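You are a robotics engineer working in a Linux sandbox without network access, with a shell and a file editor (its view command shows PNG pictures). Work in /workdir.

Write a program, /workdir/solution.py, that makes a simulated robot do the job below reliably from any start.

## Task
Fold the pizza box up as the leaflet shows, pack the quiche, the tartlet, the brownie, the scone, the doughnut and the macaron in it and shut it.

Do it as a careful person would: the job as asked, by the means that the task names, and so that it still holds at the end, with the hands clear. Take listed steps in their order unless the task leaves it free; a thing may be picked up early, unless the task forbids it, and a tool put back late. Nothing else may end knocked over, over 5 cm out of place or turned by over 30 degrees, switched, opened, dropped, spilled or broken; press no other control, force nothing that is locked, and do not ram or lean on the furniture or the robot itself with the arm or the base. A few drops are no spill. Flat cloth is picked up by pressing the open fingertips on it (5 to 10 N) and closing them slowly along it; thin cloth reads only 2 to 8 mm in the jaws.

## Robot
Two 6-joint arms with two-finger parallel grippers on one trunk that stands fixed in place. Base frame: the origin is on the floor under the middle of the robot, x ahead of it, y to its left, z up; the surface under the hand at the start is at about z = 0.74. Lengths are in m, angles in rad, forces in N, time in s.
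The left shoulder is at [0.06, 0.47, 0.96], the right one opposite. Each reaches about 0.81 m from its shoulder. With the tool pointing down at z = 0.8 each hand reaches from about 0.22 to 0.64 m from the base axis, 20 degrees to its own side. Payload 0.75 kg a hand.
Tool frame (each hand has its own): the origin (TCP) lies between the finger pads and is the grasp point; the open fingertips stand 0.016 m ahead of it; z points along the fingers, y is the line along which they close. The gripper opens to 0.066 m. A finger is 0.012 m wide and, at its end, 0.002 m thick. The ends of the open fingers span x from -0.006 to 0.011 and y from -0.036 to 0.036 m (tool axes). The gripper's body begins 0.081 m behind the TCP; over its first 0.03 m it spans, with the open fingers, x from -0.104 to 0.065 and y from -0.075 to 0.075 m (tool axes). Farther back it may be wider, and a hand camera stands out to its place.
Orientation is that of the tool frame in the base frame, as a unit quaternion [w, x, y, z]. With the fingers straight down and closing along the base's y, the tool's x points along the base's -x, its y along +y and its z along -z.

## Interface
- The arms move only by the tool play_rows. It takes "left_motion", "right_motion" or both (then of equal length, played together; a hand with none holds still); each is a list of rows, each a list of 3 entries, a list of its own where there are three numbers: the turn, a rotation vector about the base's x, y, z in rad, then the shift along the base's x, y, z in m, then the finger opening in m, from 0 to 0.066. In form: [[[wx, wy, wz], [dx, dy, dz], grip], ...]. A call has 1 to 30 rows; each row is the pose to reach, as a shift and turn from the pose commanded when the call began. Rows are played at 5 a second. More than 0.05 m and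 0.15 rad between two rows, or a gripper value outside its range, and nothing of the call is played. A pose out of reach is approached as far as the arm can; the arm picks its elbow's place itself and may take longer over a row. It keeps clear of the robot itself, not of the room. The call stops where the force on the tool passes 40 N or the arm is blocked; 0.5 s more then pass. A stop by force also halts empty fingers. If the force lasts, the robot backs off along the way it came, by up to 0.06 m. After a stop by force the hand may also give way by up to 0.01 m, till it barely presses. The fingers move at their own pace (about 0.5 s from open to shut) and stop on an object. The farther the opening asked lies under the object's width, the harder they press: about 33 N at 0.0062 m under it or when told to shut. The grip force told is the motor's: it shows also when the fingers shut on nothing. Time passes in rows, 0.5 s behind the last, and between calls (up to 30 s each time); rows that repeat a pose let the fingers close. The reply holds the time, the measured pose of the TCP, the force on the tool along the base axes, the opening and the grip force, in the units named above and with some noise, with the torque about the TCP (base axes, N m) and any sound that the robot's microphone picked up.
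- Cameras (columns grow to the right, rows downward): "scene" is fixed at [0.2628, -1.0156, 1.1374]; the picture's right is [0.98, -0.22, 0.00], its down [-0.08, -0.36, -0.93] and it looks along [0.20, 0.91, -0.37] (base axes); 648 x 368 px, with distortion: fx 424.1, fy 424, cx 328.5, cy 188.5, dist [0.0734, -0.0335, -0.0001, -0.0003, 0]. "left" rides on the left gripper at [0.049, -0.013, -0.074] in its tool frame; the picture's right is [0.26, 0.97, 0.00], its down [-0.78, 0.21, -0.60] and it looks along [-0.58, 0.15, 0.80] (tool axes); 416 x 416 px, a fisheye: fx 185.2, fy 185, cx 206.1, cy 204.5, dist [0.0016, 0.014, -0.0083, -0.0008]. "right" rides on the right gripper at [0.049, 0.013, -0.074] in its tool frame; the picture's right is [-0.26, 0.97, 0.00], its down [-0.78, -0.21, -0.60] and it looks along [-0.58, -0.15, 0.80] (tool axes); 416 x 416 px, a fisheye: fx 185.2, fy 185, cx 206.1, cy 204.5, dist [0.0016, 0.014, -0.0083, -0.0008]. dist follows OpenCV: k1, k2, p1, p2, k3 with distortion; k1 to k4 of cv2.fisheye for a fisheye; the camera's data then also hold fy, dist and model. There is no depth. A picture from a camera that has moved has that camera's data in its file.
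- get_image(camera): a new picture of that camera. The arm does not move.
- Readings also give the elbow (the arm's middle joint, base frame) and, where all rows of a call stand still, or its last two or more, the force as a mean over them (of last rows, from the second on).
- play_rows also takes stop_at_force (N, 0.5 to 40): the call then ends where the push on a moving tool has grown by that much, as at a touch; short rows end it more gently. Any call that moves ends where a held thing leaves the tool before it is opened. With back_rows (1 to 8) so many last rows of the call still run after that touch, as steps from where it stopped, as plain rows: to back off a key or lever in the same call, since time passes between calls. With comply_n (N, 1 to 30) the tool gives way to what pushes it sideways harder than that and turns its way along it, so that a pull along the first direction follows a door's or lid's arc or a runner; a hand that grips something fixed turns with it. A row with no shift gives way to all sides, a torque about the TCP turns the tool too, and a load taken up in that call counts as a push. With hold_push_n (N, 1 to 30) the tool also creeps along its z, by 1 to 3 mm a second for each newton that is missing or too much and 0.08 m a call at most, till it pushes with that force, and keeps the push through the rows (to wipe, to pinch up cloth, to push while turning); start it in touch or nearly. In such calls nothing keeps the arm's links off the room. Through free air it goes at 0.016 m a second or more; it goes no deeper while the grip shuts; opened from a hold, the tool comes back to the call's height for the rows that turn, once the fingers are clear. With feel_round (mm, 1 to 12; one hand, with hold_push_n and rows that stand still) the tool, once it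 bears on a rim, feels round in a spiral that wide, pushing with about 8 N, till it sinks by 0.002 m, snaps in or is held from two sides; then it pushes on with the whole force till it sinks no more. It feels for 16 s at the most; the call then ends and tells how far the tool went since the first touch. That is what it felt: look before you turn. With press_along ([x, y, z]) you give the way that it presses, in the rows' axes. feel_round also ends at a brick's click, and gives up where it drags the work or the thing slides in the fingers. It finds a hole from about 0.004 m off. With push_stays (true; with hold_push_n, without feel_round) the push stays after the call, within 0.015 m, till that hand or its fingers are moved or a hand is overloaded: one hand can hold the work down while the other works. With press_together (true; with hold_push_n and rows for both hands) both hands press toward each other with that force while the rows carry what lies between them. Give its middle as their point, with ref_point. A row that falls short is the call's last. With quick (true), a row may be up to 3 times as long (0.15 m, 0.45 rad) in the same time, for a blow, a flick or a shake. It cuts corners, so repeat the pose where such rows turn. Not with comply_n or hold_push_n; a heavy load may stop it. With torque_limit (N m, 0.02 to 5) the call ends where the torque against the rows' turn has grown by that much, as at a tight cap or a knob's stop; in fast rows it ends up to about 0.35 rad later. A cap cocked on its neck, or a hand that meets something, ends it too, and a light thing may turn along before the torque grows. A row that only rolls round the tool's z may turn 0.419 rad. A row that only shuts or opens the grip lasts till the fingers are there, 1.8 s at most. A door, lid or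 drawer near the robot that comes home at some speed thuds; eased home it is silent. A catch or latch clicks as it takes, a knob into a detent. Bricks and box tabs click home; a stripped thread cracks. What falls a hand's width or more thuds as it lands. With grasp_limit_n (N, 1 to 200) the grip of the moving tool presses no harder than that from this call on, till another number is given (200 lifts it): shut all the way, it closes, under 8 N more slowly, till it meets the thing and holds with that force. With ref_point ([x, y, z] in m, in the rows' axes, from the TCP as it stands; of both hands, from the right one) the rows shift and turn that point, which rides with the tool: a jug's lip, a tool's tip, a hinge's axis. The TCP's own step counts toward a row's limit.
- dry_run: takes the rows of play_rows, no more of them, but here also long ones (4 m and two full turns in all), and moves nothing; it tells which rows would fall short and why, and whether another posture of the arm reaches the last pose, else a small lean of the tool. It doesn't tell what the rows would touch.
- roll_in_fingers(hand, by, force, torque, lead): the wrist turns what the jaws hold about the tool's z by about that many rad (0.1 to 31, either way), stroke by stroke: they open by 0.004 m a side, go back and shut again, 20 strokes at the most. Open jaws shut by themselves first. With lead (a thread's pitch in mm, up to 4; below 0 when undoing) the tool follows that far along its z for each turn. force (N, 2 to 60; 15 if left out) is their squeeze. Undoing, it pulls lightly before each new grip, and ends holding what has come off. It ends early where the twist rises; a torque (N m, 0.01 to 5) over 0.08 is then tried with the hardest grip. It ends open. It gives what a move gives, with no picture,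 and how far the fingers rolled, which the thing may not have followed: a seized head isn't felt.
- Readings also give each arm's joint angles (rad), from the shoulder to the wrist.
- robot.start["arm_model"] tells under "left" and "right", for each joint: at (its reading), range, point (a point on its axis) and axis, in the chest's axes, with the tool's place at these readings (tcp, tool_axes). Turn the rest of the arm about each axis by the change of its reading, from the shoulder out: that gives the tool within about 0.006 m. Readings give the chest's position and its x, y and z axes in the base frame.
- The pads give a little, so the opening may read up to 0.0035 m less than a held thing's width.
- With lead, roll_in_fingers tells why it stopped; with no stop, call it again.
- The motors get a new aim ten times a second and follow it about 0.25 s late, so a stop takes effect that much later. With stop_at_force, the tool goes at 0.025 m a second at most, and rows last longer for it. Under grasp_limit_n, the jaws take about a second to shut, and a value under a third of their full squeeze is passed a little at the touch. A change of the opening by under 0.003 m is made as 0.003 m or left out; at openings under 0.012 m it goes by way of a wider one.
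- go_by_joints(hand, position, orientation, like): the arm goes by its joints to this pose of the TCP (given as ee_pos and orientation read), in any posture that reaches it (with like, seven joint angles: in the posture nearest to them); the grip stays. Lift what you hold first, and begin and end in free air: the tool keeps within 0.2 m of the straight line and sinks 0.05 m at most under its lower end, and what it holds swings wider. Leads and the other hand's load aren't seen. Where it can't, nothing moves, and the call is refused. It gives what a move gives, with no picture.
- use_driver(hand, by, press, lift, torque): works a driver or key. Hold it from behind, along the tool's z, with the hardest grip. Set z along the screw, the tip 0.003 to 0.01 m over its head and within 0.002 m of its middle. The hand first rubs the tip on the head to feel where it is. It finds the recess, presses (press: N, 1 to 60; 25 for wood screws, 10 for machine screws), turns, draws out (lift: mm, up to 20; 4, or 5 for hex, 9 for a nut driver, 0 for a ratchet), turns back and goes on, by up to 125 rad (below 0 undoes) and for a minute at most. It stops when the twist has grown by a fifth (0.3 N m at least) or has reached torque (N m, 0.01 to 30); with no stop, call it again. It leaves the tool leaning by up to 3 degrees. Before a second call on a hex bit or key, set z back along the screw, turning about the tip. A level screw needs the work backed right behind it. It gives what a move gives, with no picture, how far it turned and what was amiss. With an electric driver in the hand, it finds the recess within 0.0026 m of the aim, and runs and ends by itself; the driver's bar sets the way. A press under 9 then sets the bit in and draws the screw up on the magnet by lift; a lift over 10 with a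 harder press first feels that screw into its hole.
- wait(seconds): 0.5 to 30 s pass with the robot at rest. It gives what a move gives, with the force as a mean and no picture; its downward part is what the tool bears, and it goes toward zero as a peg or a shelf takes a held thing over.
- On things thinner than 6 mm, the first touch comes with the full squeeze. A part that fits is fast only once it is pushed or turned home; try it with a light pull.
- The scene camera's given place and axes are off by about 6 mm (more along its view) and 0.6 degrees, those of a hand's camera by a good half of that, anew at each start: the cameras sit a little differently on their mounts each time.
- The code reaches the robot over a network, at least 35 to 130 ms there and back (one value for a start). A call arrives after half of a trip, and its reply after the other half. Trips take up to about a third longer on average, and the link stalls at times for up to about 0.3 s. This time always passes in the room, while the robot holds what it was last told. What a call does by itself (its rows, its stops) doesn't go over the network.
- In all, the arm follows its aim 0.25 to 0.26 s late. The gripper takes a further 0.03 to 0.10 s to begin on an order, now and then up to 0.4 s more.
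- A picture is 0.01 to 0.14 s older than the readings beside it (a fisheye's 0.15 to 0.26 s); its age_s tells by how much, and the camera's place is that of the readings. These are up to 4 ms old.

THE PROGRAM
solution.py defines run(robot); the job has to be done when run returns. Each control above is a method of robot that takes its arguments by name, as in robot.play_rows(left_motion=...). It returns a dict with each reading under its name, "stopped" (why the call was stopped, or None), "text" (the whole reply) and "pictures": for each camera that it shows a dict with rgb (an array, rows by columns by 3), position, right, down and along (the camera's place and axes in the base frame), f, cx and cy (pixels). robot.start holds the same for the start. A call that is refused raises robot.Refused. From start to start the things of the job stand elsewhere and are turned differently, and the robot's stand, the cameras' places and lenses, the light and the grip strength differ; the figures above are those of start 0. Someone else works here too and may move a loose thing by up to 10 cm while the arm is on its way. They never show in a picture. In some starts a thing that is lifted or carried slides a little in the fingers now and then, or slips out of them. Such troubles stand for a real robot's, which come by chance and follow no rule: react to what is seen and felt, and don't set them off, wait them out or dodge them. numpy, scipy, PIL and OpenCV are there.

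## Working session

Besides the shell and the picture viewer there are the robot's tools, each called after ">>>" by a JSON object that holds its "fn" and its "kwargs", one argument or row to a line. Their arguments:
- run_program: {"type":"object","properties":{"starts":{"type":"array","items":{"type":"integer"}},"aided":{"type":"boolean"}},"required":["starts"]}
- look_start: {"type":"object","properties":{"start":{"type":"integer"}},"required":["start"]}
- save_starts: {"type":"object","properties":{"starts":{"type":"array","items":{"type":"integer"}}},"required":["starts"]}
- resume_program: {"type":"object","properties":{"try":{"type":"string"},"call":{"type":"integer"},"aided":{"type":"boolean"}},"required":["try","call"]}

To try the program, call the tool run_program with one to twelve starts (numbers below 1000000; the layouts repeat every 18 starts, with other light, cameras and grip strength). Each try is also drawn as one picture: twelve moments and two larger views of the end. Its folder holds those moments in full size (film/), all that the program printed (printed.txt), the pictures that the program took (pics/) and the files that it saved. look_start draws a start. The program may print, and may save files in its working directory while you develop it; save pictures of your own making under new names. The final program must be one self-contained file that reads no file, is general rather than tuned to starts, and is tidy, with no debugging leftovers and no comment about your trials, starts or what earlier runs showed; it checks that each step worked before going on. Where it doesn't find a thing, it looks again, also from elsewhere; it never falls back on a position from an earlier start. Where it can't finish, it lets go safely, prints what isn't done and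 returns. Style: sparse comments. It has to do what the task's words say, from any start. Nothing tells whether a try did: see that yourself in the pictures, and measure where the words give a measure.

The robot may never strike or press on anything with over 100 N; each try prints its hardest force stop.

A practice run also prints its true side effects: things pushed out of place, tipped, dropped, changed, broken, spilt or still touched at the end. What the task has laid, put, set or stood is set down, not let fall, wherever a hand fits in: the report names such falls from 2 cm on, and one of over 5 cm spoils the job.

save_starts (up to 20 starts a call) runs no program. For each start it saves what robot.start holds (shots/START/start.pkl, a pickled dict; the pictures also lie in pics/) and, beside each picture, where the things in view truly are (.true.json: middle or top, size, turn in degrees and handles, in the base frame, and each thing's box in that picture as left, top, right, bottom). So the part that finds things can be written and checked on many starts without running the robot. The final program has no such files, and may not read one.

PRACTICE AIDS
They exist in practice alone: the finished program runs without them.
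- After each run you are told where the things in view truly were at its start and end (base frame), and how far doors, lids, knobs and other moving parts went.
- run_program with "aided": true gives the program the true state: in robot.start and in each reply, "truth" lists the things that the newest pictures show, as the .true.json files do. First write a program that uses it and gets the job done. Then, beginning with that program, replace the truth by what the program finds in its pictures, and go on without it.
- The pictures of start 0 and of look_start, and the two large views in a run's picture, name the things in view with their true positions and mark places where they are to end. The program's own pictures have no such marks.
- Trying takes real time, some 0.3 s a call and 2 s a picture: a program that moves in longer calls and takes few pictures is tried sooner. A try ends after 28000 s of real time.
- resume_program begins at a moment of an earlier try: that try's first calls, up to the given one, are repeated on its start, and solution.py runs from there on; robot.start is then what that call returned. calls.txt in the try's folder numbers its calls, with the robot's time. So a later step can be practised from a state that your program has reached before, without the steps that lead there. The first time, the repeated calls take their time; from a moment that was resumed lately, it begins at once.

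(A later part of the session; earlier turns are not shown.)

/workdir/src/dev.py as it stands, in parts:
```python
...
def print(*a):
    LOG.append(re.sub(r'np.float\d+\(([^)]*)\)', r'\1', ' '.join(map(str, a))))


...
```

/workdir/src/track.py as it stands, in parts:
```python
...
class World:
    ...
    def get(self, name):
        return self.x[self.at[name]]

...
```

View /workdir/v/a.png

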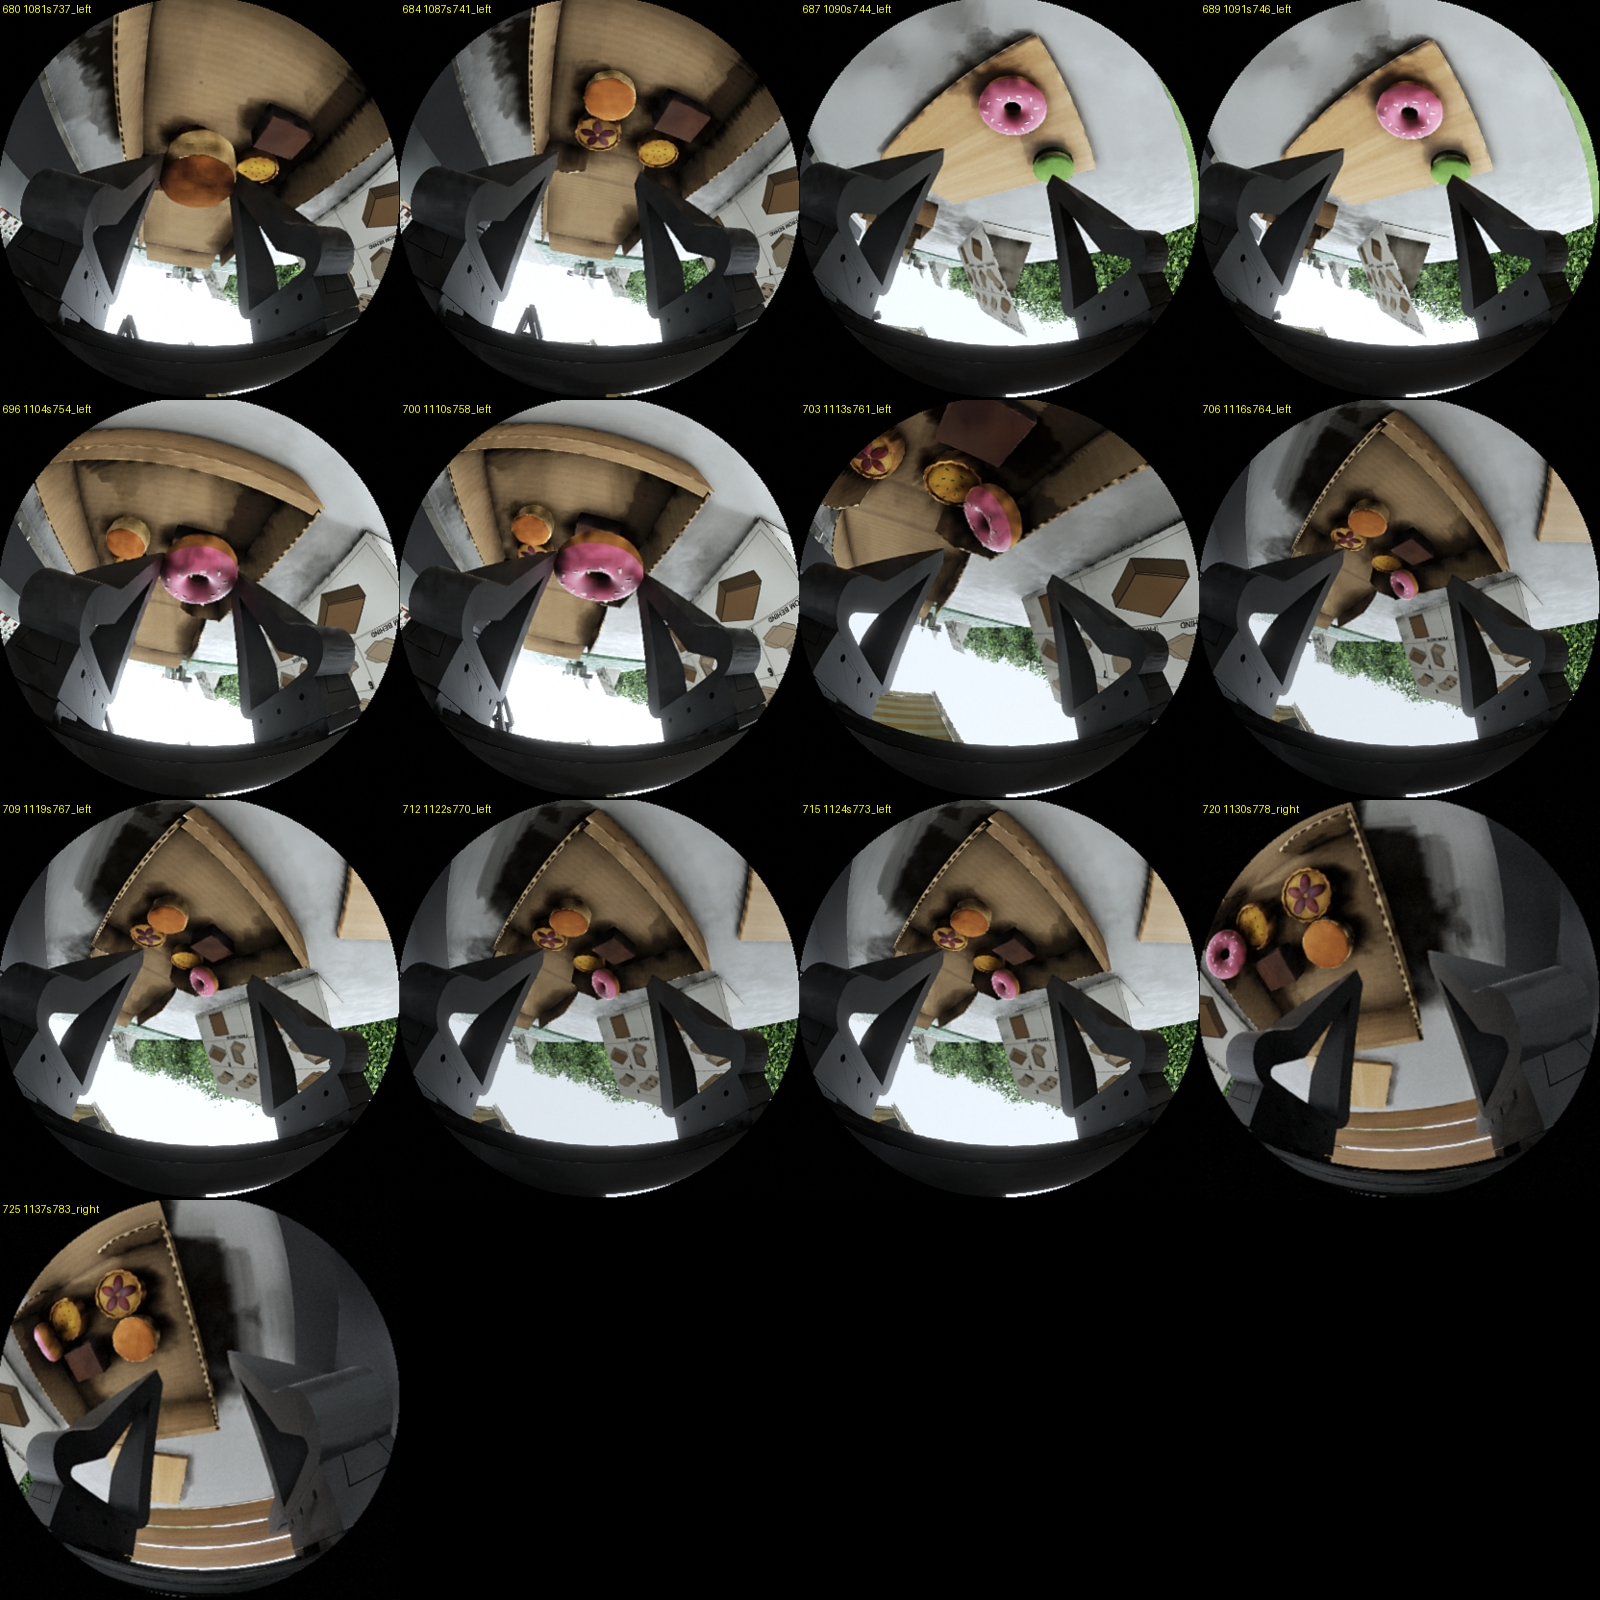

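```bash
cd /workdir && cat src/arm.py && grep -n "PASTRIES = " -A8 src/food.py
```

```text
STIFFNESS = vec(108, 312, 212, 67, 138, 31)
FRICTION = vec(4.5, 11.7, 6.5, 2.8, 3, 4) * 1e-3
SCATTER = vec(1.3, 1.3, 2.2, 3, 3.5, 3.5) * 1e-3
SLACK = vec(1.2, 1.2, 2, 3, 3, 3) * 1e-3
DECK = (0.175, 0.84)
FINGER = np.array([(.003, .003, .008, .006), (.002, .006, -.007, .010), (0, .009, -.025, .015), (0, .012, -.048, .022)])
PALM = np.array([(.05, 0, -.08, .025), (-.083, 0, -.115, .03), (-.045, 0, -.125, .025), (0, 0, -.13, .036), (0, 0, -.17, .04),
                 (0, 0, -.21, .04), (.005, .02, -.095, .026), (.005, -.02, -.095, .026)])
BULK = np.vstack([PALM[:2], [(.005, s * .055, -.092, .022) for s in (-1, 1)]])
OTHER = dict(zip(HANDS, HANDS[::-1]))


class Trouble(Exception):
    """A step went wrong and may be tried again."""


def sag(hand, q):
    T, on, axes = chain(hand, q)
    return (np.cross(T[:3, 3] - 0.1 * T[:3, 2] - on, EZ) * axes).sum(1) * vec(0, .044, .04, .09, .06, 0)


def held(R, point, local=TIP):
    """The tool pose with these axes that has the tool's point `local` at `point`."""
    return frame(R, point - R @ local)


def raised(T, height):
    return frame(T[:3, :3], T[:3, 3] + height * EZ)


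def line(A, B, step=0.03, turn=0.1):
    n = int(max(np.linalg.norm(B[:3, 3] - A[:3, 3]) / step, np.linalg.norm(logr(B[:3, :3] @ A[:3, :3].T)) / turn)) + 1
    return [blend(A, B, k / n) for k in range(1, n + 1)]


def through(poses, step=0.03, turn=0.1):
    return [T for A, B in zip(poses, poses[1:]) for T in line(A, B, step, turn)]


def backed(T, distance):
    return T @ frame(p=(0, 0, -distance))


def wrench(T, force, at=TIP):
    return np.r_[force, np.cross(T[:3, :3] @ at, force)]


def deck_gap(spheres):
    return (np.hypot((spheres[:, 0] - DECK[0]).clip(0), (spheres[:, 2] - DECK[1]).clip(0)) - spheres[:, 3]).min()


def strain(hand, poses):
    """How awkward the worst stretch of this path is; over 1 it can't be played."""
    worst, q = 0, None
    for T in poses[:1] + through(poses, 0.06, 0.25):
        last, q = q, ik(hand, T, q)
        worst = max(worst, (stretch(hand, T) - 0.53) / 0.06, (0.4 - np.minimum(q - Q_LOW, Q_HIGH - q).min()) / 0.3,
                    (0.45 - q[4]) / 0.4, 0 if last is None else (np.abs(q - last).max() - 0.3) / 0.5,
                    (0.016 - deck_gap(np.c_[apply(T, BULK[:, :3]), BULK[:, 3]])) / 0.013)
    return worst


def balls(hand, T, width):
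    """Spheres that stand for the hand and forearm, from the fingertips back."""
    fingers = [(x, s * (width / 2 + y), z, r) for x, y, z, r in FINGER for s in (-1, 1)]
    tool = np.vstack([fingers, [(.005, s * max(.04, width / 2 + .021), -.092, .022) for s in (-1, 1)], PALM])
    on = chain(hand, ik(hand, T))[1]
    return np.vstack([np.c_[apply(T, tool[:, :3]), tool[:, 3]], np.c_[np.linspace(on[3], on[2], 6)[1:], np.full(5, .04)]])


def gap(a, b):
    return (np.linalg.norm(a[:, None, :3] - b[:, :3], axis=2) - a[:, None, 3] - b[:, 3]).min()


def slab_gap(spheres, T, shape):
    """The least distance from spheres to a flat convex outline in the frame T."""
    p = apply(inv(T), spheres[:, :3])
    return (np.hypot(beyond(p, shape).clip(0), p[:, 2]) - spheres[:, 3]).min()


def whole_arm(hand, T, width):
    on = chain(hand, ik(hand, T))[1]
    return np.vstack([balls(hand, T, width), np.c_[np.linspace(on[2], on[0] - 0.1 * EZ, 9), np.full(9, .05)]])


class Arm:
    """Turns true tool poses into commands, allowing for sag, friction, play and the force to be put on."""

    def __init__(self, hand, world, reply):
        self.hand, self.world = hand, world
        self.way, self.grip, self.extra = np.zeros(6), OPEN, np.zeros(6)
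        self.lag = np.c_[np.zeros(6), FRICTION]
        self.doubt = np.array([np.diag([0.004**2, (0.25 * f)**2]) for f in FRICTION])
        self.take(reply)
        self.relax()
        self.resync()

    def take(self, reply):
        self.read = tool_frame(reply, self.hand)
        self.q = joints(reply, self.hand)
        if stretch(self.hand, self.read) < 0.59 and abs(self.q[4]) > 0.3:
            self.q = ik(self.hand, self.read, self.q)
        self.width = reply[self.hand + '_grip_width']
        self.squeeze = reply[self.hand + '_finger_force']
        self.force = np.array(reply.get(self.hand + '_mean force', reply[self.hand + '_wrist_force']))  #dev

    def relax(self):
        self.command = fk(self.hand, self.q + 0.9 * sag(self.hand, self.q))

    def resync(self):
        self.goal, self.wanted, self.load, self.extra = self.pose, self.q.copy(), np.zeros(6), np.zeros(6)
        self.doubt[:, 0, 0] += 0.006**2

    @property
    def pose(self):
        return self.world.tool(self.hand, self.q, self.way, self.read)

    def plan(self, poses, loads):
        """For each pose: the command, and what the joints should then read."""
        rows, way = [], self.way
        wanted = self.wanted if self.load.any() or self.extra.any() else self.q
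        active = np.full(6, self.extra.any())
        for T, load in zip(poses, loads):
            q = ik(self.hand, T, wanted)
            step = q - self.world.error(self.hand, q, way) - wanted
            moves = (step * way > 0) & (active | (np.abs(step) > SLACK / 2)) | (np.abs(step) > SLACK * np.where(active, 0.5, 1.5))
            way, active = np.where(moves, np.sign(step), way), active | moves
            wanted = np.where(moves, q - self.world.error(self.hand, q, way), wanted)
            push = jacobian(self.hand, q).T @ load / STIFFNESS
            # Friction gives no help to a joint that yields to a heavy load.
            rubbing = np.where(active, way * (way * push > -2 * FRICTION), np.clip(2 * push / FRICTION, -0.7, 0.7))
            aimed = wanted + sag(self.hand, wanted) + self.lag[:, 0] + self.lag[:, 1] * rubbing + push + self.extra
            rows.append((fk(self.hand, aimed), way, wanted, T, load))
        return rows

    def learn(self, before):
        """After a move through free air: how far each joint rests behind its command."""
        behind = ik(self.hand, self.command, self.q) - self.q - sag(self.hand, self.q)
        self.doubt[:, 0, 0] += min(0.005 * np.linalg.norm(self.q - before), 0.004)**2
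        for j in np.flatnonzero(np.abs(self.q - before) > 0.004):
            h = vec(1, self.way[j])
            spread = h @ self.doubt[j] @ h + SCATTER[j]**2
            gain = self.doubt[j] @ h / spread
            self.lag[j] += gain * np.clip(behind[j] - h @ self.lag[j], -3 * spread**0.5, 3 * spread**0.5)
            self.doubt[j] -= np.outer(gain, h @ self.doubt[j])


class Body:
    """Both arms: moves, ways round obstacles, and pictures."""

    def __init__(self, robot):
        self.robot, self.world = robot, World()
        self.arm = {h: Arm(h, self.world, robot.start) for h in HANDS}
        self.sounds, self.fixtures = [], []

    def take(self, reply):
        for arm in self.arm.values():
            arm.take(reply)
        self.sounds += [str(v) for k, v in reply.items() if 'sound' in k or 'hear' in k]

    def play(self, hand, poses, grips=None, loads=None, free=False, firm=0.0, carrying=False, **options):
        """Move a hand through true poses, with an opening and a push for each or for all."""
        arm, other, n = self.arm[hand], self.arm[OTHER[hand]], len(poses)
        grips = np.broadcast_to(arm.grip if grips is None else grips, n).clip(0, OPEN)
        arm.extra = np.clip(arm.extra + firm * (arm.wanted - arm.q), -0.08, 0.08) if firm else np.zeros(6)
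        todo = list(zip(arm.plan(poses, np.broadcast_to(0.0 if loads is None else loads, (n, 6))), grips))
        while todo:
            rows, kept, before = [], other.command, arm.q
            for row, grip in todo:
                rows += [((C, *row[1:]), grip) for C in line(rows[-1][0][0] if rows else arm.command, row[0], 0.048, 0.145)]
            part, todo = rows[:30], rows[30:]
            (_, arm.way, arm.wanted, arm.goal, arm.load), arm.grip = part[-1]
            stop = self.send(hand, [(row[0], grip) for row, grip in part], **options)
            gave = re.search(r'row (\d+).*left the tool', stop)
            if gave and not carrying:
                todo = rows[np.clip(int(gave[1]) - 1, 1, len(part)):]
                if other.load.any() or other.extra.any():
                    self.send(other.hand, [(C, other.grip) for C in line(other.command, kept, 0.048, 0.145)])
            elif stop:
                for arm in self.arm.values():
                    arm.resync()
                raise Trouble(stop)
        if free:
            arm.learn(before)

    def send(self, hand, rows, **options):
        """Play commanded poses and openings; tells why they were cut short. A stop relaxes both arms."""
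        A = self.arm[hand].command
        motion = [[logr(C[:3, :3] @ A[:3, :3].T).tolist(), (C[:3, 3] - A[:3, 3]).tolist(), float(grip)] for C, grip in rows]
        reply = self.robot.play_rows(**{hand + '_motion': motion}, **options)
        self.take(reply)
        self.arm[hand].command = rows[-1][0]
        if reply['stopped']:
            print('  stop', hand, reply['stopped'][8:60])  #dev
            for arm in self.arm.values():
                arm.relax()
        return reply['stopped'] or ''.join(str(v) for k, v in reply.items() if 'out of reach' in k)

    def move(self, hand, T, grip=None, step=0.03, exact=None, **options):
        """A straight move through free air; with `exact`, the fingertips end within about that of their place."""
        arm = self.arm[hand]
        poses = line(arm.goal, T, step)
        if exact and len(poses) > 1:
            poses.insert(-1, blend(poses[-2], T, 0.75))
        self.play(hand, poses, grip, free=True, **options)
        for _ in range(2 if exact else 0):
            if self.miss(hand) > exact:
                self.play(hand, [T], free=True)

    def miss(self, hand):
        arm = self.arm[hand]
        tips = [TIP + s * arm.width / 2 * EY for s in (-1, 1)]
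        return np.linalg.norm(apply(arm.pose, tips) - apply(arm.goal, tips), axis=1).max()

    def room(self, hand, poses, width=OPEN, skip=(), tips=0, frames=None):
        """The least gap to anything, leaving out the panels `skip` and the first `tips` spheres of each finger."""
        spheres = np.vstack([balls(hand, T, w)[2 * tips:] for T, w in zip(poses, np.broadcast_to(width, len(poses)))])
        other, frames = self.arm[OTHER[hand]], frames or self.world.frames()
        gaps = [slab_gap(spheres, frames[n], PANELS[n][3]) for n in NAMES if n not in skip]
        gaps += [(spheres[:, 2] - spheres[:, 3]).min() - TABLE, deck_gap(spheres)]
        gaps += [gap(spheres, balls(other.hand, other.pose, other.width)) - 0.01]
        return min(gaps + [slab_gap(spheres, T, shape) for T, shape in self.fixtures])

    def cost(self, hand, poses, width=OPEN, margin=0.012, tips=3, **options):
        awkward = strain(hand, poses)
        if awkward > 3:
            return 10 + awkward
        return awkward + 3 * max(0, awkward - 0.9) + max(0, margin - self.room(hand, poses, width, tips=tips, **options)) * 100

    def travel(self, hand, T, grip=None, **options):
        """To T by the safest of a few ways: out of the present place, across by the joints, and in."""
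        arm = self.arm[hand]
        width = max(arm.width, grip or 0)

        def ways(X):
            return [[X]] + [[X, raised(X, h)] for h in (0.03, 0.07, 0.12, 0.2)] + \
                   [[X, backed(X, d), raised(backed(X, d), h)] for d in (0.04, 0.09) for h in (0, 0.06, 0.14)]

        def rated(X, w):
            least = min(0.015, self.room(hand, [X], w, tips=1) - 0.002)
            return [(max(0, strain(hand, P) - max(0.9, strain(hand, [X]))) * 10 + len(through(P)) * 0.01 +
                     max(0, least - self.room(hand, [X] + through(P, 0.015), w, tips=1)) * 300, P) for P in ways(X)]

        def across(A, B):
            return [fk(hand, q) for q in np.linspace(ik(hand, A, arm.q), ik(hand, B), 14)]

        pairs = [(a + b, out, back) for a, out in rated(arm.goal, arm.width) for b, back in rated(T, width)]
        best = (np.inf,)
        for base, out, back in sorted(pairs, key=lambda k: k[0]):
            if base < best[0]:
                total = base + max(0, 0.03 - self.room(hand, across(out[-1], back[-1]), width)) * 60
                best = min(best, (total, out, back), key=lambda k: k[0])
        _, out, back = best
        if best[0] > 1.2: print('travel cost', hand, round(best[0], 2), len(out), len(back))  #dev
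        if len(out) > 1:
            self.play(hand, through(out), free=True)
        try:
            self.jump(hand, back[-1])
        except self.robot.Refused:
            print('refused')  #dev
            self.play(hand, across(out[-1], back[-1]), free=True)
        if len(back) > 2:
            self.move(hand, back[1], grip)
        self.move(hand, T, grip, **options)

    def jump(self, hand, T):
        """Go by the joints, which also makes the commanded pose known again."""
        arm = self.arm[hand]
        q = ik(hand, T) - self.world.error(hand, ik(hand, T), 0)
        q = q + sag(hand, q)
        C, before = fk(hand, q), arm.q
        x, y, z, w = Rot.from_matrix(C[:3, :3]).as_quat()
        self.take(self.robot.go_by_joints(hand=hand, position=C[:3, 3].tolist(), orientation=[w, x, y, z],
                                          like=np.insert(q, 2, 0).tolist()))
        arm.way = np.where(np.abs(arm.q - before) > 0.01, np.sign(arm.q - before), arm.way)
        arm.command, arm.goal, arm.wanted, arm.load, arm.extra = C, arm.pose, arm.q, np.zeros(6), np.zeros(6)
        arm.learn(before)

    def picture(self, camera):
        return self.view(self.robot.get_image(camera=camera)['pictures'][camera], camera)

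    def view(self, cam, camera):
        spheres = np.vstack([whole_arm(h, a.pose, a.width) for h, a in self.arm.items() if h != camera])
        if camera == 'scene':
            return View(cam, camera).mask(camera_frame(cam), spheres)
        arm, mount = self.arm[camera], self.world.mount(camera)
        return View(cam, camera, arm.q, arm.way, arm.read).mask(arm.pose @ mount, spheres, mount, arm.width)
10:PASTRIES = {'quiche': (.025, .019, .1), 'tartlet': (.025, .019, .1), 'brownie': (.023, .021, .1),
11-            'scone': (.023, .026, .3), 'doughnut': (.026, .022, .6), 'macaron': (.022, .022, .45)}
12-# The hues of the top's middle, its rim, the shoulder, the waist and the underside.
13-LOOKS = {'quiche': 'yellow/yellow crust/crust/crust/crust', 'tartlet': 'dark pink/yellow crust/crust/crust/crust',
14-         'brownie': 'dark/dark/dark/dark/dark', 'scone': 'crust/crust yellow/cream/cream/cream',
15-         'doughnut': 'pink dark/pink/pink dark/dark crust/crust', 'macaron': 'green/green/green/grey cream/green'}
16-LIES = [np.eye(3), rx(np.pi)] + [rz(a) @ rx(np.pi / 2) for a in np.arange(8) * np.pi / 4]
17-RING = np.array([rz(a) @ EX for a in np.linspace(0, 2 * np.pi, 25)])
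18-
```

```bash
cd /workdir && cat > solution.py <<'EOF'
import numpy as np
def show(tag, r):
    print(tag, 'pos', np.round(r['left_ee_pos'], 4), 'w', r['left_grip_width'], 'f', r['left_finger_force'], 'F', r['left_wrist_force'], r.get('stopped'))
def run(robot):
    r = robot.start
    show('start', r)
    robot.get_image(camera='left')
    w = r['left_grip_width']
    for k in range(3):
        r = robot.play_rows(left_motion=[[[0, 0, 0], [0, 0, 0], w + 0.009]] * 2)
        show('opened', r)
    robot.get_image(camera='left')
    r = robot.play_rows(left_motion=[[[0, 0, 0], [0, 0, 0.005 * k], w + 0.009] for k in range(1, 5)])
    show('risen', r)
    robot.get_image(camera='left')
EOF
grep -h "gripped\| set " runs/140_start13*/log.txt runs/140_start14*/log.txt | head -30
```

```text
585 gripped: r(1,1,0) w2 g20 F(-1,-0,2)
602 gripped: l(-2,-0,-1) w48 g4 F(1,-1,1)
616 gripped: l(1,-3,1) w49 g4 F(1,-1,0)
631 gripped: l(0,0,0) w41 g2 F(1,-0,-1)
646 gripped: l(2,-1,1) w42 g3 F(-1,0,0)
660 gripped: l(2,1,-1) w46 g2 F(-2,0,1)
676 gripped: l(-1,-3,-0) w43 g4 F(0,-0,-0)
578 gripped: r(3,0,-0) w2 g18 F(-1,0,1)
597 gripped: l(3,-12,15) w30 g3 F(-3,-1,16)
618 gripped: l(1,0,0) w49 g4 F(-2,0,1)
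632 gripped: l(4,-1,2) w49 g3 F(2,-0,-1)
647 gripped: l(2,-2,1) w38 g2 F(-0,0,1)
663 gripped: l(2,-4,2) w42 g2 F(-1,0,-0)
679 gripped: l(-0,-3,1) w46 g2 F(-2,1,1)
694 gripped: l(2,-2,2) w43 g5 F(-1,0,-0)
576 gripped: r(-1,-0,-0) w13 g0 F(0,-0,-0)
593 gripped: l(2,0,1) w49 g2 F(2,0,-1)
608 gripped: l(2,0,2) w48 g5 F(2,-0,-1)
622 gripped: l(-1,0,-1) w37 g1 F(-1,0,1)
637 gripped: l(3,-0,2) w39 g1 F(0,-0,0)
653 gripped: l(-1,-1,-1) w44 g2 F(1,-1,-0)
669 gripped: l(1,-1,1) w43 g3 F(-0,-0,0)
702 gripped: flap=56 r(-1,0,-1) w2 g23 F(-0,-1,-0)
719 gripped: l(-0,1,0) w48 g3 F(2,-0,-1)
733 gripped: l(2,-1,2) w49 g2 F(2,-1,-0)
748 gripped: l(0,-2,1) w41 g3 F(-1,-0,0)
763 gripped: l(1,-1,1) w40 g3 F(2,-1,-1)
779 gripped: l(-0,-3,0) w45 g2 F(1,-1,-0)
794 gripped: l(-0,-1,1) w42 g4 F(1,-1,-1)
597 gripped: r(0,-1,1) w2 g28 F(0,-0,-1)
```

>>> {"fn": "resume_program", "kwargs": {
  "try": "144_start152",
  "call": 698,
  "aided": true
}}

```text
start 152: the program ran to its end; ended at 1112 s after 7 calls; force stops 0; side effects: bake doughnut is still touched; picture: runs/145_start152/film.png
truly, at the start (base frame, m): pizza box middle [0.327, -0.091, 0.741], turned -168.0 degrees; quiche middle [0.392, 0.179, 0.759], turned -23.0 degrees; pizza box inside top [0.328, -0.093, 0.743], turned -168.0 degrees; tartlet middle [0.468, 0.147, 0.759], turned -23.0 degrees; brownie middle [0.424, 0.255, 0.76], turned -23.0 degrees; scone middle [0.5, 0.222, 0.763], turned -23.0 degrees; doughnut middle [0.456, 0.33, 0.761], turned -23.0 degrees; macaron middle [0.532, 0.298, 0.761], turned -23.0 degrees; pastry board middle [0.462, 0.239, 0.745], turned -23.0 degrees; pizza box left side middle [0.446, -0.066, 0.741], turned to 0.0 degrees (shut 90.0, open 0.0); pizza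 box front wall middle [0.302, 0.033, 0.741], turned to -0.0 degrees (shut 90.0, open 0.0); pizza box wall top middle [0.296, 0.061, 0.741], turned to -0.0 degrees (shut 90.0, open 0.0); pizza box left front ear middle [0.42, 0.058, 0.741], turned to -0.0 degrees (shut 90.0, open 0.0); pizza box right side middle [0.208, -0.116, 0.741], turned to 0.0 degrees (shut 90.0, open 0.0); pizza box back wall middle [0.353, -0.215, 0.741], turned to -0.0 degrees (shut 90.0, open 0.0); pizza box inner wall middle [0.29, 0.088, 0.741], turned to 0.0 degrees (shut 90.0, open 0.0)
truly, at the end (base frame, m): pizza box middle [0.368, -0.055, 0.741], turned 179.0 degrees; quiche middle [0.405, -0.115, 0.752], turned -29.0 degrees; pizza box inside top [0.368, -0.057, 0.743], turned 179.0 degrees; tartlet middle [0.331, -0.112, 0.752], turned -40.0 degrees; brownie middle [0.404, -0.06, 0.753], turned -1.0 degrees; scone middle [0.331, -0.063, 0.756], turned -51.0 degrees; doughnut middle [0.403, -0.007, 0.759], turned -39.0 degrees; macaron middle [0.532, 0.298, 0.761], turned -23.0 degrees; pizza box inner wall middle [0.369, 0.04, 0.767], turned to 88.6 degrees (shut 90.0, open 0.0); pizza box front wall middle [0.369, 0.047, 0.767], turned to 89.4 degrees (shut 90.0, open 0.0); pizza box wall top middle [0.369, 0.044, 0.791], turned to 90.6 degrees (shut 90.0, open 0.0); pizza box left side middle [0.465, -0.056, 0.767], turned to 89.2 degrees (shut 90.0, open 0.0); pizza box right front ear middle [0.301, 0.044, 0.767], turned to 89.6 degrees (shut 90.0, open 0.0); pizza box right side middle [0.271, -0.054, 0.767], turned to 89.2 degrees (shut 90.0, open 0.0); pizza box left back ear middle [0.435, -0.156, 0.767], turned to 86.8 degrees (shut 90.0, open 0.0); pizza box back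 wall middle [0.366, -0.181, 0.748], turned to 14.2 degrees (shut 90.0, open 0.0)
truly, parts that move: pizza box left side turns from 90 (shut) to 0 (open) degrees: 0 at the start, 0 to 140.7 on the way, 89.2 at the end; pizza box front wall turns from 90 (shut) to 0 (open) degrees: -0 at the start, -0 to 91 on the way, 89.4 at the end; pizza box wall top turns from 90 (shut) to 0 (open) degrees: -0 at the start, -0.3 to 97.9 on the way, 90.6 at the end; pizza box left front ear turns from 90 (shut) to 0 (open) degrees: -0 at the start, -9 to 172 on the way, 89.6 at the end; pizza box right side turns from 90 (shut) to 0 (open) degrees: 0 at the start, 0 to 138.1 on the way, 89.2 at the end; pizza box back wall turns from 90 (shut) to 0 (open) degrees: -0 at the start, -2.2 to 14.2 on the way, 14.2 at the end; pizza box inner wall turns from 90 (shut) to 0 (open) degrees: 0 at the start, 0 to 110 on the way, 88.6 at the end; pizza box left back ear turns from 90 (shut) to 0 (open) degrees: 0 at the start, -9 to 168.2 on the way, 86.8 at the end
start pos [ 0.4024 -0.0062  0.7628] w 0.0418 f 5.3 F [-1.6, 2.5, 1.6] None
opened pos [ 0.4026 -0.0066  0.7623] w 0.0508 f 0.1 F [-3.2, 2.5, 1.3] None
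opened pos [ 0.4028 -0.0067  0.7624] w 0.0508 f 0.0 F [-1.1, 1.6, 0.6] None
opened pos [ 0.4029 -0.007   0.7627] w 0.0508 f 0.4 F [-2.7, 2.2, 0.8] None
risen pos [ 0.4    -0.0044  0.7669] w 0.051 f 0.3 F [1.3, -0.9, -2.1] None
```

```bash
cd /workdir && cp sol_144.py solution.py && cat src/job.py
```

```text
ROLLING = 0.365, 0.385, -0.14, 0.17, -0.15
WALL_SHAPES = [((front, top, inner), (0.15, 0.15, 0.15 if inner > 0.1 else 0.05)) for front in (0, 0.35, 0.7, 1.05)
               for top, inner in ((0, 0), (0.38, 0.02), (0.75, 0.05), (0.89, 0.41), (1.06, 0.84))]
WALL_SHAPES += [((1.57, 1.4, 1.74), (0.15,) * 3)]
# The back wall's and the lid's angles, the upper fingertip's distance from their crease, the hand's tilt and its opening.
SWEEP = [(0.3, 0.2, 0.165, 1.05, 0), (1.0, 0.2, 0.15, 1.05, 0), (1.1, 0.2, 0.06, 1.1, 0),
         (1.25, 0.2, 0.005, 1.15, 0), (1.55, 0.2, 0.005, 1.2, 0),
         (1.57, 0.35, 0.056, 1.15, OPEN), (1.57, 0.93, 0.06, 0.78, OPEN), (1.57, 1.13, 0.06, 0.65, OPEN)]
LID_SHAPES = [((1.53, 1.64, 1.49), (0.03,) * 3), ((1.52, 1.47, 1.52), (0.05,) * 3)]
LID_SHAPES += [((back, lid, 1.05), (0.15,) * 3) for back, lid in product((0.3, 0.65, 1.0), (0, 0.3, 0.6, 0.9))]
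LID_SHAPES += [((1.35, lid, flap), (0.12, 0.15, 0.15)) for lid, flap in product((0.75, 1.1), (0.55, 1.05))]


class Job(Packer):
    """The steps of the job, each with its test."""

    def __init__(self, robot):
        super().__init__(robot)
        self.touch_ups, self.catches = dict.fromkeys(HINGES, 0), dict.fromkeys(HINGES, 0)

    def fold(self, name, want, hold=0):
        flat = Fold(self, name, 'right', 1, 0, 0).flat
        self.park('left')
        how = self.choose(product(['right'], (-1, 1), PITCHES, SPOTS[name.strip('+-')]),
                          lambda *k: Fold(self, name, *k).path(want),
                          lambda hand, c, pitch, s: abs(pitch) * (8 if flat else 0.7) + 3 * abs(s),
                          skip=[n for n in NAMES if name in lineage(n)], width=0.04)
        effort = 2.5 * (self.catches[name] % 3) * (self.world.angles[name] < 0.1)
        self.catches[name] += flat
        Fold(self, name, *how).bend(want, hold, effort)

    def side(self, name):
        self.put(*((0.402, 0.42) if name == 'side-' else (0.37, 0.41)), -0.21, 0.23)
        self.fold(name, 2.53 + 0.06 * self.touch_ups[name], 3)
        self.touch_ups[name] += self.angle(name) > 1.2

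    def ear(self, name):
        for side in SIDES:
            if not 1.25 < self.angle(side) < 1.72:
                self.expect(side, 1.45)
        self.put(0.385, 0.4, -0.21, 0.23)

        def at(hand, *k):
            return ear_pose(self.world, name, *k)

        def path(*k):
            return [at(*k, first, 0.045)[0]] + [at(*k, angle)[0] for angle in (first, 1.5, 3)]

        first = min(0, self.world.angles[name]) - 0.3
        for hand in HANDS:
            self.park(hand)
        how = self.choose(product(['right'], (-1, 1), PITCHES, (0, 0.15, -0.15, 0.3, -0.3)), path,
                          lambda hand, c, pitch, roll: 0.8 * abs(pitch) + 1.5 * abs(roll),
                          skip=[name, 'side' + name[-1]], width=0.04)
        hand = how[0]
        self.pin(OTHER[hand], [(0, 0.04), (0, 0.07)] if name[0] == 'b' else [(0, 0.19), (-0.05, 0.19), (0.05, 0.19)], path(*how))
        self.travel(hand, *at(*how, first, 0.045))
        self.look(hand)
        self.move(hand, *at(*how, first), exact=0.003)
        self.expect(name, 1.57)
        for angles in np.split(np.linspace(first + 0.1, 3, 24), [8, 11, 16]):
            self.play(hand, *zip(*[at(*how, a) for a in angles]), grasp_limit_n=15)
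            tell(self, f'ear {np.degrees(angles[-1]):.0f}', hand)  #dev
            if self.miss(hand) > 0.016:
                raise Trouble('the ear is in the way')
        poses, widths = zip(*[at(*how, a, 0, True) for a in np.r_[np.linspace(3, 1.2, 14)[1:], 1.2]],
                            at(*how, 1.2, 0.02, True), at(*how, 1.2, 0.05))
        self.play(hand, poses, (self.arm[hand].grip,) + widths[:-1], free=True)
        self.lift_off(OTHER[hand])
        self.glance(hand)
        if name in self.unsure and name in self.survey() and not self.touch_ups[name]:
            self.world.set_angle(name, 1.3, 0.2)
            self.touch_ups[name] += 1

    def work_wall(self, plan, s=-0.06):
        """Hold a side upright as a stop for the front wall, and bring the left hand to the second state of the plan."""
        def states():
            return plan(*[self.world.angles[n] for n in WALL])

        def path(hand, c, pitch):
            return [straddle(self.world.crease('front', s), c, pitch, state)[0] for state in states()[::2]]

        for hand in HANDS:
            self.park(hand)
        how = self.choose(product(['left'], (-1, 1), np.arange(-0.6, 0.61, 0.1)), path, lambda *k: abs(k[2]), margin=-1)
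        _, c, pitch = how
        self.take_side(['side-'], [], (-0.04, -0.055), path(*how))
        self.play('right', [raised(self.arm['right'].goal, 0.001)] * 2, grasp_limit_n=200)
        self.travel('left', *straddle(self.world.crease('front', s), c, pitch, states()[0])[:2])
        self.look('left')
        at = partial(straddle, self.world.crease('front', s), c, pitch)
        self.move('left', *at(states()[1])[:2], exact=0.002)
        return at, states()[1:]

    def follow(self, at, states, firm):
        """Take the left hand's fingertips through these states."""
        for a, b in zip(states, states[1:]):
            self.play('left', *zip(*[at(a + t * (b - a)) for t in (1 / 3, 2 / 3, 1)]), firm=firm, grasp_limit_n=200)
            tell(self, f'step (w{at(b)[1] * 1e3:.0f})', 'left')  #dev
            if self.miss('left') > 0.018:
                raise Trouble('the card does not give way')

    def raise_front(self):
        """Tip the box up by its side, so that a fingertip gets under the flat front wall."""
        self.put(0.365, 0.385, -0.165, 0.23, -0.15)
        at, states = self.work_wall(raising)
        T = self.arm['right'].goal
        self.play('right', [T, raised(T, 0.01), raised(T, 0.02)])
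        tell(self, 'tipped', HANDS)  #dev
        self.follow(at, states[:2], 0)
        self.play('right', [raised(T, 0.01), T, T])
        tell(self, 'down', HANDS)  #dev
        for name, angle, spread in zip(WALL, (0.9, 0.6, 0.05), (0.3, 0.3, 0.1)):
            self.expect(name, angle, spread)
        with suppress(Trouble):
            self.follow(at, states[1:-8], 0)
            self.follow(at, states[1:][-9:], 0.5)
            self.take(self.robot.wait(seconds=6))
        away = (-0.028, 0.058), (-0.02, 0.07), (-0.005, 0.078), (0.012, 0.082), (0.03, 0.085), (0.05, 0.09)
        self.play('left', [at(jaws(vec(*p), 0.3))[0] for p in away], free=True)
        self.leave_side()

    def roll_in(self):
        self.put(*ROLLING)
        at, states = self.work_wall(rolling)
        self.expect('front', 0.9)
        self.follow(at, states, 0.6)
        self.pinch_wall(at)
        self.unsure = {}
        for name, angle, spread in zip(WALL, (1.55, 1.3, 1.85), (0.04, 0.2, 0.2)):
            self.world.set_angle(name, angle, spread)
        self.leave_side()
        self.seat_tabs()
        self.park('right')
        if self.clicks() < 2:
            self.play('left', *zip(*[at(state)[:2] for state in states[::-1]]))
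        self.lift_off('left', 0.06)

    def seat_tabs(self):
        """While the left hand holds the wall shut, the right one presses with its fingertips' edge across the top."""
        def path(hand, c, lean, pitch, v=0.095):
            R = rx(lean) @ ry(pitch) @ rz(-0.8) @ aim(-EZ, c * EY)
            return [self.world.box @ held(R, vec(0.077, v, z)) for z in (0.09, 0.064, 0.055)]

        def slipped():
            return self.miss('right') > 0.011

        how = self.choose(product(['right'], (-1, 1), (0.45, 0.6), (0.3, 0.45)), path,
                          lambda hand, c, lean, pitch: 2 * lean - pitch, margin=0.015, width=0, skip=NAMES)
        self.travel('right', path(*how)[0], 0.0)
        low = raised(self.arm['left'].pose, -0.003)
        for v in (0.095, 0.097, 0.099):
            self.move('right', path(*how, v)[0])
            self.look('right')
            self.move('right', path(*how, v)[1], exact=0.0015)
            with suppress(Trouble):
                self.bear_down('right', path(*how, v)[2], 12)
            tell(self, 'on wall', 'right')  #dev
            top = self.arm['right'].goal
            # The pads' friction holds the inner wall up, so they drag down, twist and ease.
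            for force, twist, squeeze in ((18, 0, 12), (26, 0.12, 12), (26, 0.12, 5)):
                if self.clicks() < 2 and not slipped():
                    self.play('right', [top] * 2, loads=wrench(top, -force * EZ))
                    poses = [low @ frame(ry(k * twist * np.sign(low[0, 0]))) for k in (0, 1, 0, 1, 0)]
                    self.play('left', poses, 0.0, wrench(low, -12 * EZ), grasp_limit_n=squeeze)
                    tell(self, f'drag {force}', HANDS)  #dev
            if self.clicks() >= 2 or not slipped():
                break
        self.play('left', [self.arm['left'].pose] * 3, 0.03)
        if not slipped():
            self.play('right', [top] * 3, loads=wrench(top, -28 * EZ))
        tell(self, 'home', HANDS)  #dev
        self.lift_off('right', 0.04)

    def pinch_wall(self, at):
        """Shut the left hand on the rolled wall; rocking it helps the tabs over the base."""
        def pose(tilt, w):
            return at(jaws(vec(0.0015 + 0.03 * max(0, -tilt), 0.022), tilt, w=w))[0]

        arm, widths = self.arm['left'], np.repeat([0.022, 0.016, 0.008], 2)
        for _ in range(3):
            self.play('left', [pose(tilt, 0.026) for tilt in (0.05, -0.03, -0.12, -0.12)], 0.026, firm=0.3, grasp_limit_n=200)
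            self.play('left', [pose(-0.12, max(w, 0.013)) for w in widths], widths)
            tell(self, 'closed', 'left')  #dev
            for tilt in (-0.06, 0, 0.06, 0.12, 0.18, 0.24):
                if arm.width > 0.0093:
                    self.play('left', [pose(tilt, arm.width)] * 3, 0.0)
                    tell(self, f'rock {tilt}', 'left')  #dev
            if 0.006 < arm.width <= 0.0093:
                break
        if not 0.006 < arm.width < 0.012:
            raise Trouble('the inner wall does not close')
        self.play('left', [pose(0, arm.width)] * 4, 0.0, grasp_limit_n=12)
        tell(self, 'light', 'left')  #dev

    def hold_wall(self, force, leans=(0.6,)):
        """Press the left hand's open fingertips on the top of the front wall."""
        def path(hand, lean):
            return [self.world.box @ standing(rx(-lean) @ aim(-EZ, EY), vec(0, 0.098, z)) for z in (0.09, 0.061, 0.0525)]

        self.park('right')
        how = self.choose(product(['left'], leans), path, lambda hand, lean: lean, margin=0.018, skip=NAMES)
        self.travel('left', path(*how)[0], OPEN)
        self.look('left')
        self.move('left', path(*how)[1], exact=0.0015)
        self.bear_down('left', path(*how)[2], 10)
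        self.play('left', [self.arm['left'].goal] * 2, loads=wrench(self.arm['left'].goal, -force * EZ))
        tell(self, 'on wall', 'left')  #dev

    def press_home(self):
        if not self.put(*ROLLING):
            self.hold_wall(28, (0.3, 0.4, 0.5, 0.6))
            self.lift_off('left', 0.06)

    def clicks(self):
        return ' '.join(self.sounds).count('click')

    def read(self, names, shapes, odds, spots, views=()):
        """Tell a chain of creases' shape from behind and from before."""
        views = list(views)
        for hand in HANDS:
            self.clear(hand)
        for hand, spot in zip(('right', 'left'), spots):
            self.travel(hand, self.vantages([hand], apply(self.world.box, spot))[0][1], OPEN)
            views.append(self.calibrate(self.picture(hand)))
        self.world.loosen(0.01, 0.04)
        score = self.world.fit_shapes(views, names, shapes, odds)
        print('  shapes', *[k for i, k in enumerate(self.world.leads['shapes']) if i == 0 or np.abs(np.subtract(k, self.world.leads['shapes'][0])[1:]).max() > 7][:2])  #dev
        looked(self, views[-1], [(score, self.world.expected)], ())  #dev
        if score < 0.5:
            raise Trouble(f'the {names[0]} wall is not made out')
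        self.unsure = {}

    def wall_locked(self):
        def odds(front, top, inner):
            rests = min(front, top, inner) > -0.2 and (top + inner > 2.8 if front > 1.3 else top + inner < 2.3)
            return 20 * (front > 1.3 and self.clicks() >= 2) - 1000 * (not rests)

        self.read(WALL, WALL_SHAPES, odds, [(0, 0.08, 0.03), (0, 0.06, 0.03)])
        if self.angle('front') < 1.4:
            self.sounds = []
        if self.clicks() >= 2:
            self.world.lock((*SIDES, *EARS[2:], *WALL))
        return bool(self.world.locked)

    def front_wall(self):
        self.touch_ups['front'] += self.angle('front') > 1.4
        if self.angle('front') > 1.4 and self.touch_ups['front'] % 2 == 0:
            self.press_home()
        elif self.angle('top', 'inner') > 0.3:
            self.roll_in()
        else:
            self.raise_front()

    def wing(self, name):
        self.put(*((0.41, 0.425, -0.13, 0.15) if name == 'wing-' else (0.39, 0.42, -0.09, 0.15, -0.5)))
        self.fold(name, min(3.1, 2.98 + 0.06 * self.touch_ups[name]))
        self.touch_ups[name] += self.angle(name) > 1.35

    def flap(self, name):
        self.put(0.375, 0.425, -0.14, 0.15)
        self.fold(name, 1.92 + 0.1 * self.touch_ups[name])
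        self.touch_ups[name] += self.angle(name) > 0.7

    def over_lid(self, c, pitch, point, roll, w=0.0):
        return finger(self.world.crease('back'), c, pitch, *point, roll, w)

    def lift_lid(self):
        """Crease the back wall by lifting the lid at its flap, so that a finger fits under it."""
        def at(hand, c, pitch, shape=None, out=0.0):
            back, lid, flap = [self.world.angles[n] for n in LID]
            back, lid = (back, lid) if shape is None else shape
            return self.over_lid(c, pitch, on_flap(back, lid, flap, 0.018 + out, 0), back + lid + flap - np.pi / 2)

        self.put(*PACKING)
        self.hold_wall(12)
        top, end = (1.05, 0.25), (0.22, 0.05)
        how = self.choose(product(['right'], (-1, 1), PITCHES), lambda *k: [at(*k, out=0.05), at(*k), at(*k, top), at(*k, end)],
                          lambda hand, c, pitch: abs(pitch), margin=-1)
        self.travel('right', at(*how, out=0.05), 0.04)
        self.look('right')
        self.move('right', at(*how), exact=0.003)
        self.play('right', [self.arm['right'].goal] * 7, 0.0, grasp_limit_n=12)
        tell(self, 'gripped', 'right')  #dev
        if self.arm['right'].width < 0.001:
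            raise Trouble('the flap is not held')
        shapes = np.vstack([np.linspace([self.world.angles[n] for n in LID[:2]], top, 15)[1:], np.linspace(top, end, 10)[1:]])
        poses, away = [at(*how, shape) for shape in shapes], [at(*how, end, out) for out in (0, 0, 0, 0.02, 0.04, 0.06)]
        self.expect('back', 0.25, 0.2)
        self.expect('lid', 0, 0.1)
        self.play('right', poses)
        tell(self, 'lifted', 'right')  #dev
        self.play('right', away, 0.04, free=True)
        self.lift_off('left')
        self.glance('right')

    def swing_lid(self):
        """Sweep the lid up from behind and stand the back wall, till the right hand's fingers hold both."""
        def at(hand, c, pitch, stage, out=0.0):
            back, lid, r, tilt, w = stage
            return self.over_lid(c, pitch, np.maximum(on_lid(back, lid, r + out, 0.001), (-1, 0.005)), -tilt, w), w

        back, lid = [self.world.angles[n] for n in LID[:2]]
        if back + lid < 1.3:
            first = back - 0.15, lid, 0.178, np.interp(back + lid, [0.35, 0.65], [0.88, 1.05]), 0
            stages = [first] + [stage for stage in SWEEP if stage[0] + stage[1] > back + lid or stage[2] < 0.1]
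        else:
            first = np.clip(back - 0.4, 0.3, 0.9), 0.2, 0.005, 0.95, 0
            stages = [first] + SWEEP[3:]
        how = self.choose(product(['right'], (-1, 1), PITCHES), lambda *k: [at(*k, stage)[0] for stage in stages],
                          lambda hand, c, pitch: 2 * abs(pitch), margin=-1)
        T = at(*how, first)[0]
        far, near = [at(*how, first, out)[0] if back + lid < 1.3 else backed(T, out - 0.02) for out in (0.07, 0.037)]
        self.travel('right', raised(far, 0.03), 0.0)
        self.move('right', near, exact=0.003)
        self.move('right', T)
        for a, b in zip(stages, stages[1:]):
            if b is stages[-1]:
                T = self.arm['left'].goal
                self.play('left', [raised(T, 0.003)] + line(T, frame(p=(0, 0.06, 0.06)) @ T), free=True)
            self.play('right', *zip(*[at(*how, stage) for stage in np.linspace(a, b, 9)[1:]]), firm=0.5)
            tell(self, f'lid {np.degrees(b[0]):.0f} {np.degrees(b[1]):.0f}', 'right')  #dev
            if self.miss('right') > 0.018:
                raise Trouble('the lid is stuck')
        self.world.set_angle('back', 1.55, 0.05)
        self.world.set_angle('lid', max(1.05, back + lid - 1.5), 0.08)

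    def reach_lid(self):
        """Bring the left hand over the lid's front edge; tells its poses by the state of its fingertips."""
        def path(hand, c, pitch):
            return [straddle(self.world.crease('back'), c, pitch, state)[0] for state in states]

        states = pressing(0.9), tucking(1.25, self.world.angles['flap'] - 0.2), tucking(1.37, 1.95), pressing(1.6)
        _, c, pitch = self.choose(product(['left'], (-1, 1), PITCHES), path, lambda hand, c, pitch: abs(pitch), margin=-1)

        def at(state):
            return straddle(self.world.crease('back'), c, pitch, state)

        self.travel('left', *at(jaws(vec(-0.228, 0.15), -0.65))[:2])
        shown, met = self.world.tally(self.look('left'))
        print('  lid edges', met['lid'] + met['flap'], shown['lid'] + shown['flap'])  #dev
        if self.angle('back') < 1.35 or self.angle('lid') < 0.8 or met['lid'] + met['flap'] < (shown['lid'] + shown['flap']) / 4:
            raise Trouble('the lid is not where it should be')
        T, w, _ = at(pressing(self.world.angles['lid'] - 0.15))
        here = self.arm['left'].goal
        self.play('left', through([here, raised(here, 0.06), raised(T, 0.025), T]), w, free=True)
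        return at

    def tuck(self, at):
        """Take the lid over from the right hand with the left, and guide the flap in behind the front wall."""
        flap = self.world.angles['flap']
        self.move('left', *at(tucking(1.25, flap - 0.2))[:2], step=0.01, exact=0.002)
        tell(self, 'on lid', HANDS)  #dev
        self.follow(at, [tucking(1.25, a, push=(a - flap) / (1.9 - flap)) for a in np.linspace(flap, 1.9, 4)], 0.5)
        for name, angle, spread in zip(LID, (1.55, 1.27, 1.85), (0.05, 0.05, 0.1)):
            self.world.set_angle(name, angle, spread)
        self.look('left')
        self.follow(at, [tucking(1.25, 1.9), tucking(1.31, 1.95), tucking(1.37, 1.95), tucking(1.42, 1.9, 0.018, 0.6)], 0.5)
        self.follow(at, [tucking(1.42, 1.9, 0.018, 0.6), pressing(1.42)], 0)
        self.world.set_angle('lid', 1.43, 0.05)
        self.expect('flap', 1.35, 0.4)
        self.look('left')
        if self.world.angles['flap'] < 1.3:
            raise Trouble('the flap is outside')

    def shut(self):
        ajar = self.angle('back', 'lid') > 2.85
        if not ajar:
            if self.angle('back', 'lid') < 0.1:
                return self.lift_lid()
            if self.angle('flap') < 0.55:
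                raise Trouble('the flap has opened out too far to be tucked in')
            if self.angle('back', 'lid') < 1.6:
                self.put(*PACKING)
            if self.angle('back', 'lid') < 2.6:
                self.hold_wall(12)
        try:
            if not ajar:
                self.swing_lid()
            at = self.reach_lid()
            if not ajar:
                self.tuck(at)
            self.follow(at, [pressing(lid, force) for lid, force in ((1.42, 2), (1.52, 4), (1.61, 7))], 0)
            self.take(self.robot.wait(seconds=15))
        except Trouble as trouble:
            print(f'shutting the lid: {trouble}')
        self.leave_lid()

    def leave_lid(self):
        """Take both hands out of the lid's way, so that it shows whether it stays shut."""
        self.unsure = {}
        for name, angle in zip(LID, LID_SHAPES[0][0]):
            self.world.set_angle(name, angle, 0.05)
        with suppress(Trouble):
            self.move('right', backed(raised(self.arm['right'].goal, 0.01), 0.08))
        with suppress(Trouble):
            self.move('left', raised(self.arm['left'].goal, 0.1), step=0.01)
        self.travel('right', frame(p=(0, -0.1, 0.03)) @ PARKED['right'])
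        self.park('left')
        self.take(self.robot.wait(seconds=15))

    def lid_shut(self):
        def odds(back, lid, flap):
            return 10 * (back + lid > 3.05)

        if self.angle('back', 'lid') > 1.3:
            views = [self.picture('scene')]
            self.world.fit_shapes(views, LID, LID_SHAPES, odds)
            middle = apply(inv(self.world.box) @ self.world.frames()['lid'], vec(*np.mean(PANELS['lid'][3], 0), 0))
            self.read(LID, LID_SHAPES, odds, [middle, (0, 0.09, 0.05)], views)
        return self.angle('back', 'lid') > 3.05

    def begin(self):
        pictures = self.robot.start['pictures']
        self.discover([self.view(pictures[c], c) for c in ('scene', 'right', 'left')])

    def steps(self):
        """Each step's name, its test, its action and the tries that it is given."""
        def crease(name, least, action):
            def done():
                return self.angle(name) > least - 0.04 * self.touch_ups[name]

            return f'folding the {name}', done, partial(action, name), 16

        return [('finding the box', lambda: self.board is not None, self.begin, 3),
                *[crease(name, 1.48, self.side) for name in SIDES],
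                *[crease(name, 1.42, self.ear) for name in EARS],
                ('locking the front wall', self.wall_locked, self.front_wall, 10),
                crease('flap', 0.96, self.flap),
                *[crease(name, 1.61, self.wing) for name in ('wing-', 'wing+')],
                ('folding the back wall', lambda: self.angle('back', 'lid') > 0.14, self.lift_lid, 6),
                *[(f'packing the {name}', partial(self.packed, name), partial(self.pack, name), 10) for name in PASTRIES],
                ('shutting the lid', self.lid_shut, self.shut, 5)]

    def work(self):
        """Go through the steps till one can't be done; tells which are left."""
        left = list(dropwhile(lambda step: self.attempt(*step), self.steps()))
        for action, hand in product((self.clear, self.park), HANDS):
            with suppress(Trouble, self.robot.Refused):
                action(hand)
        return [what for what, *_ in left]
```

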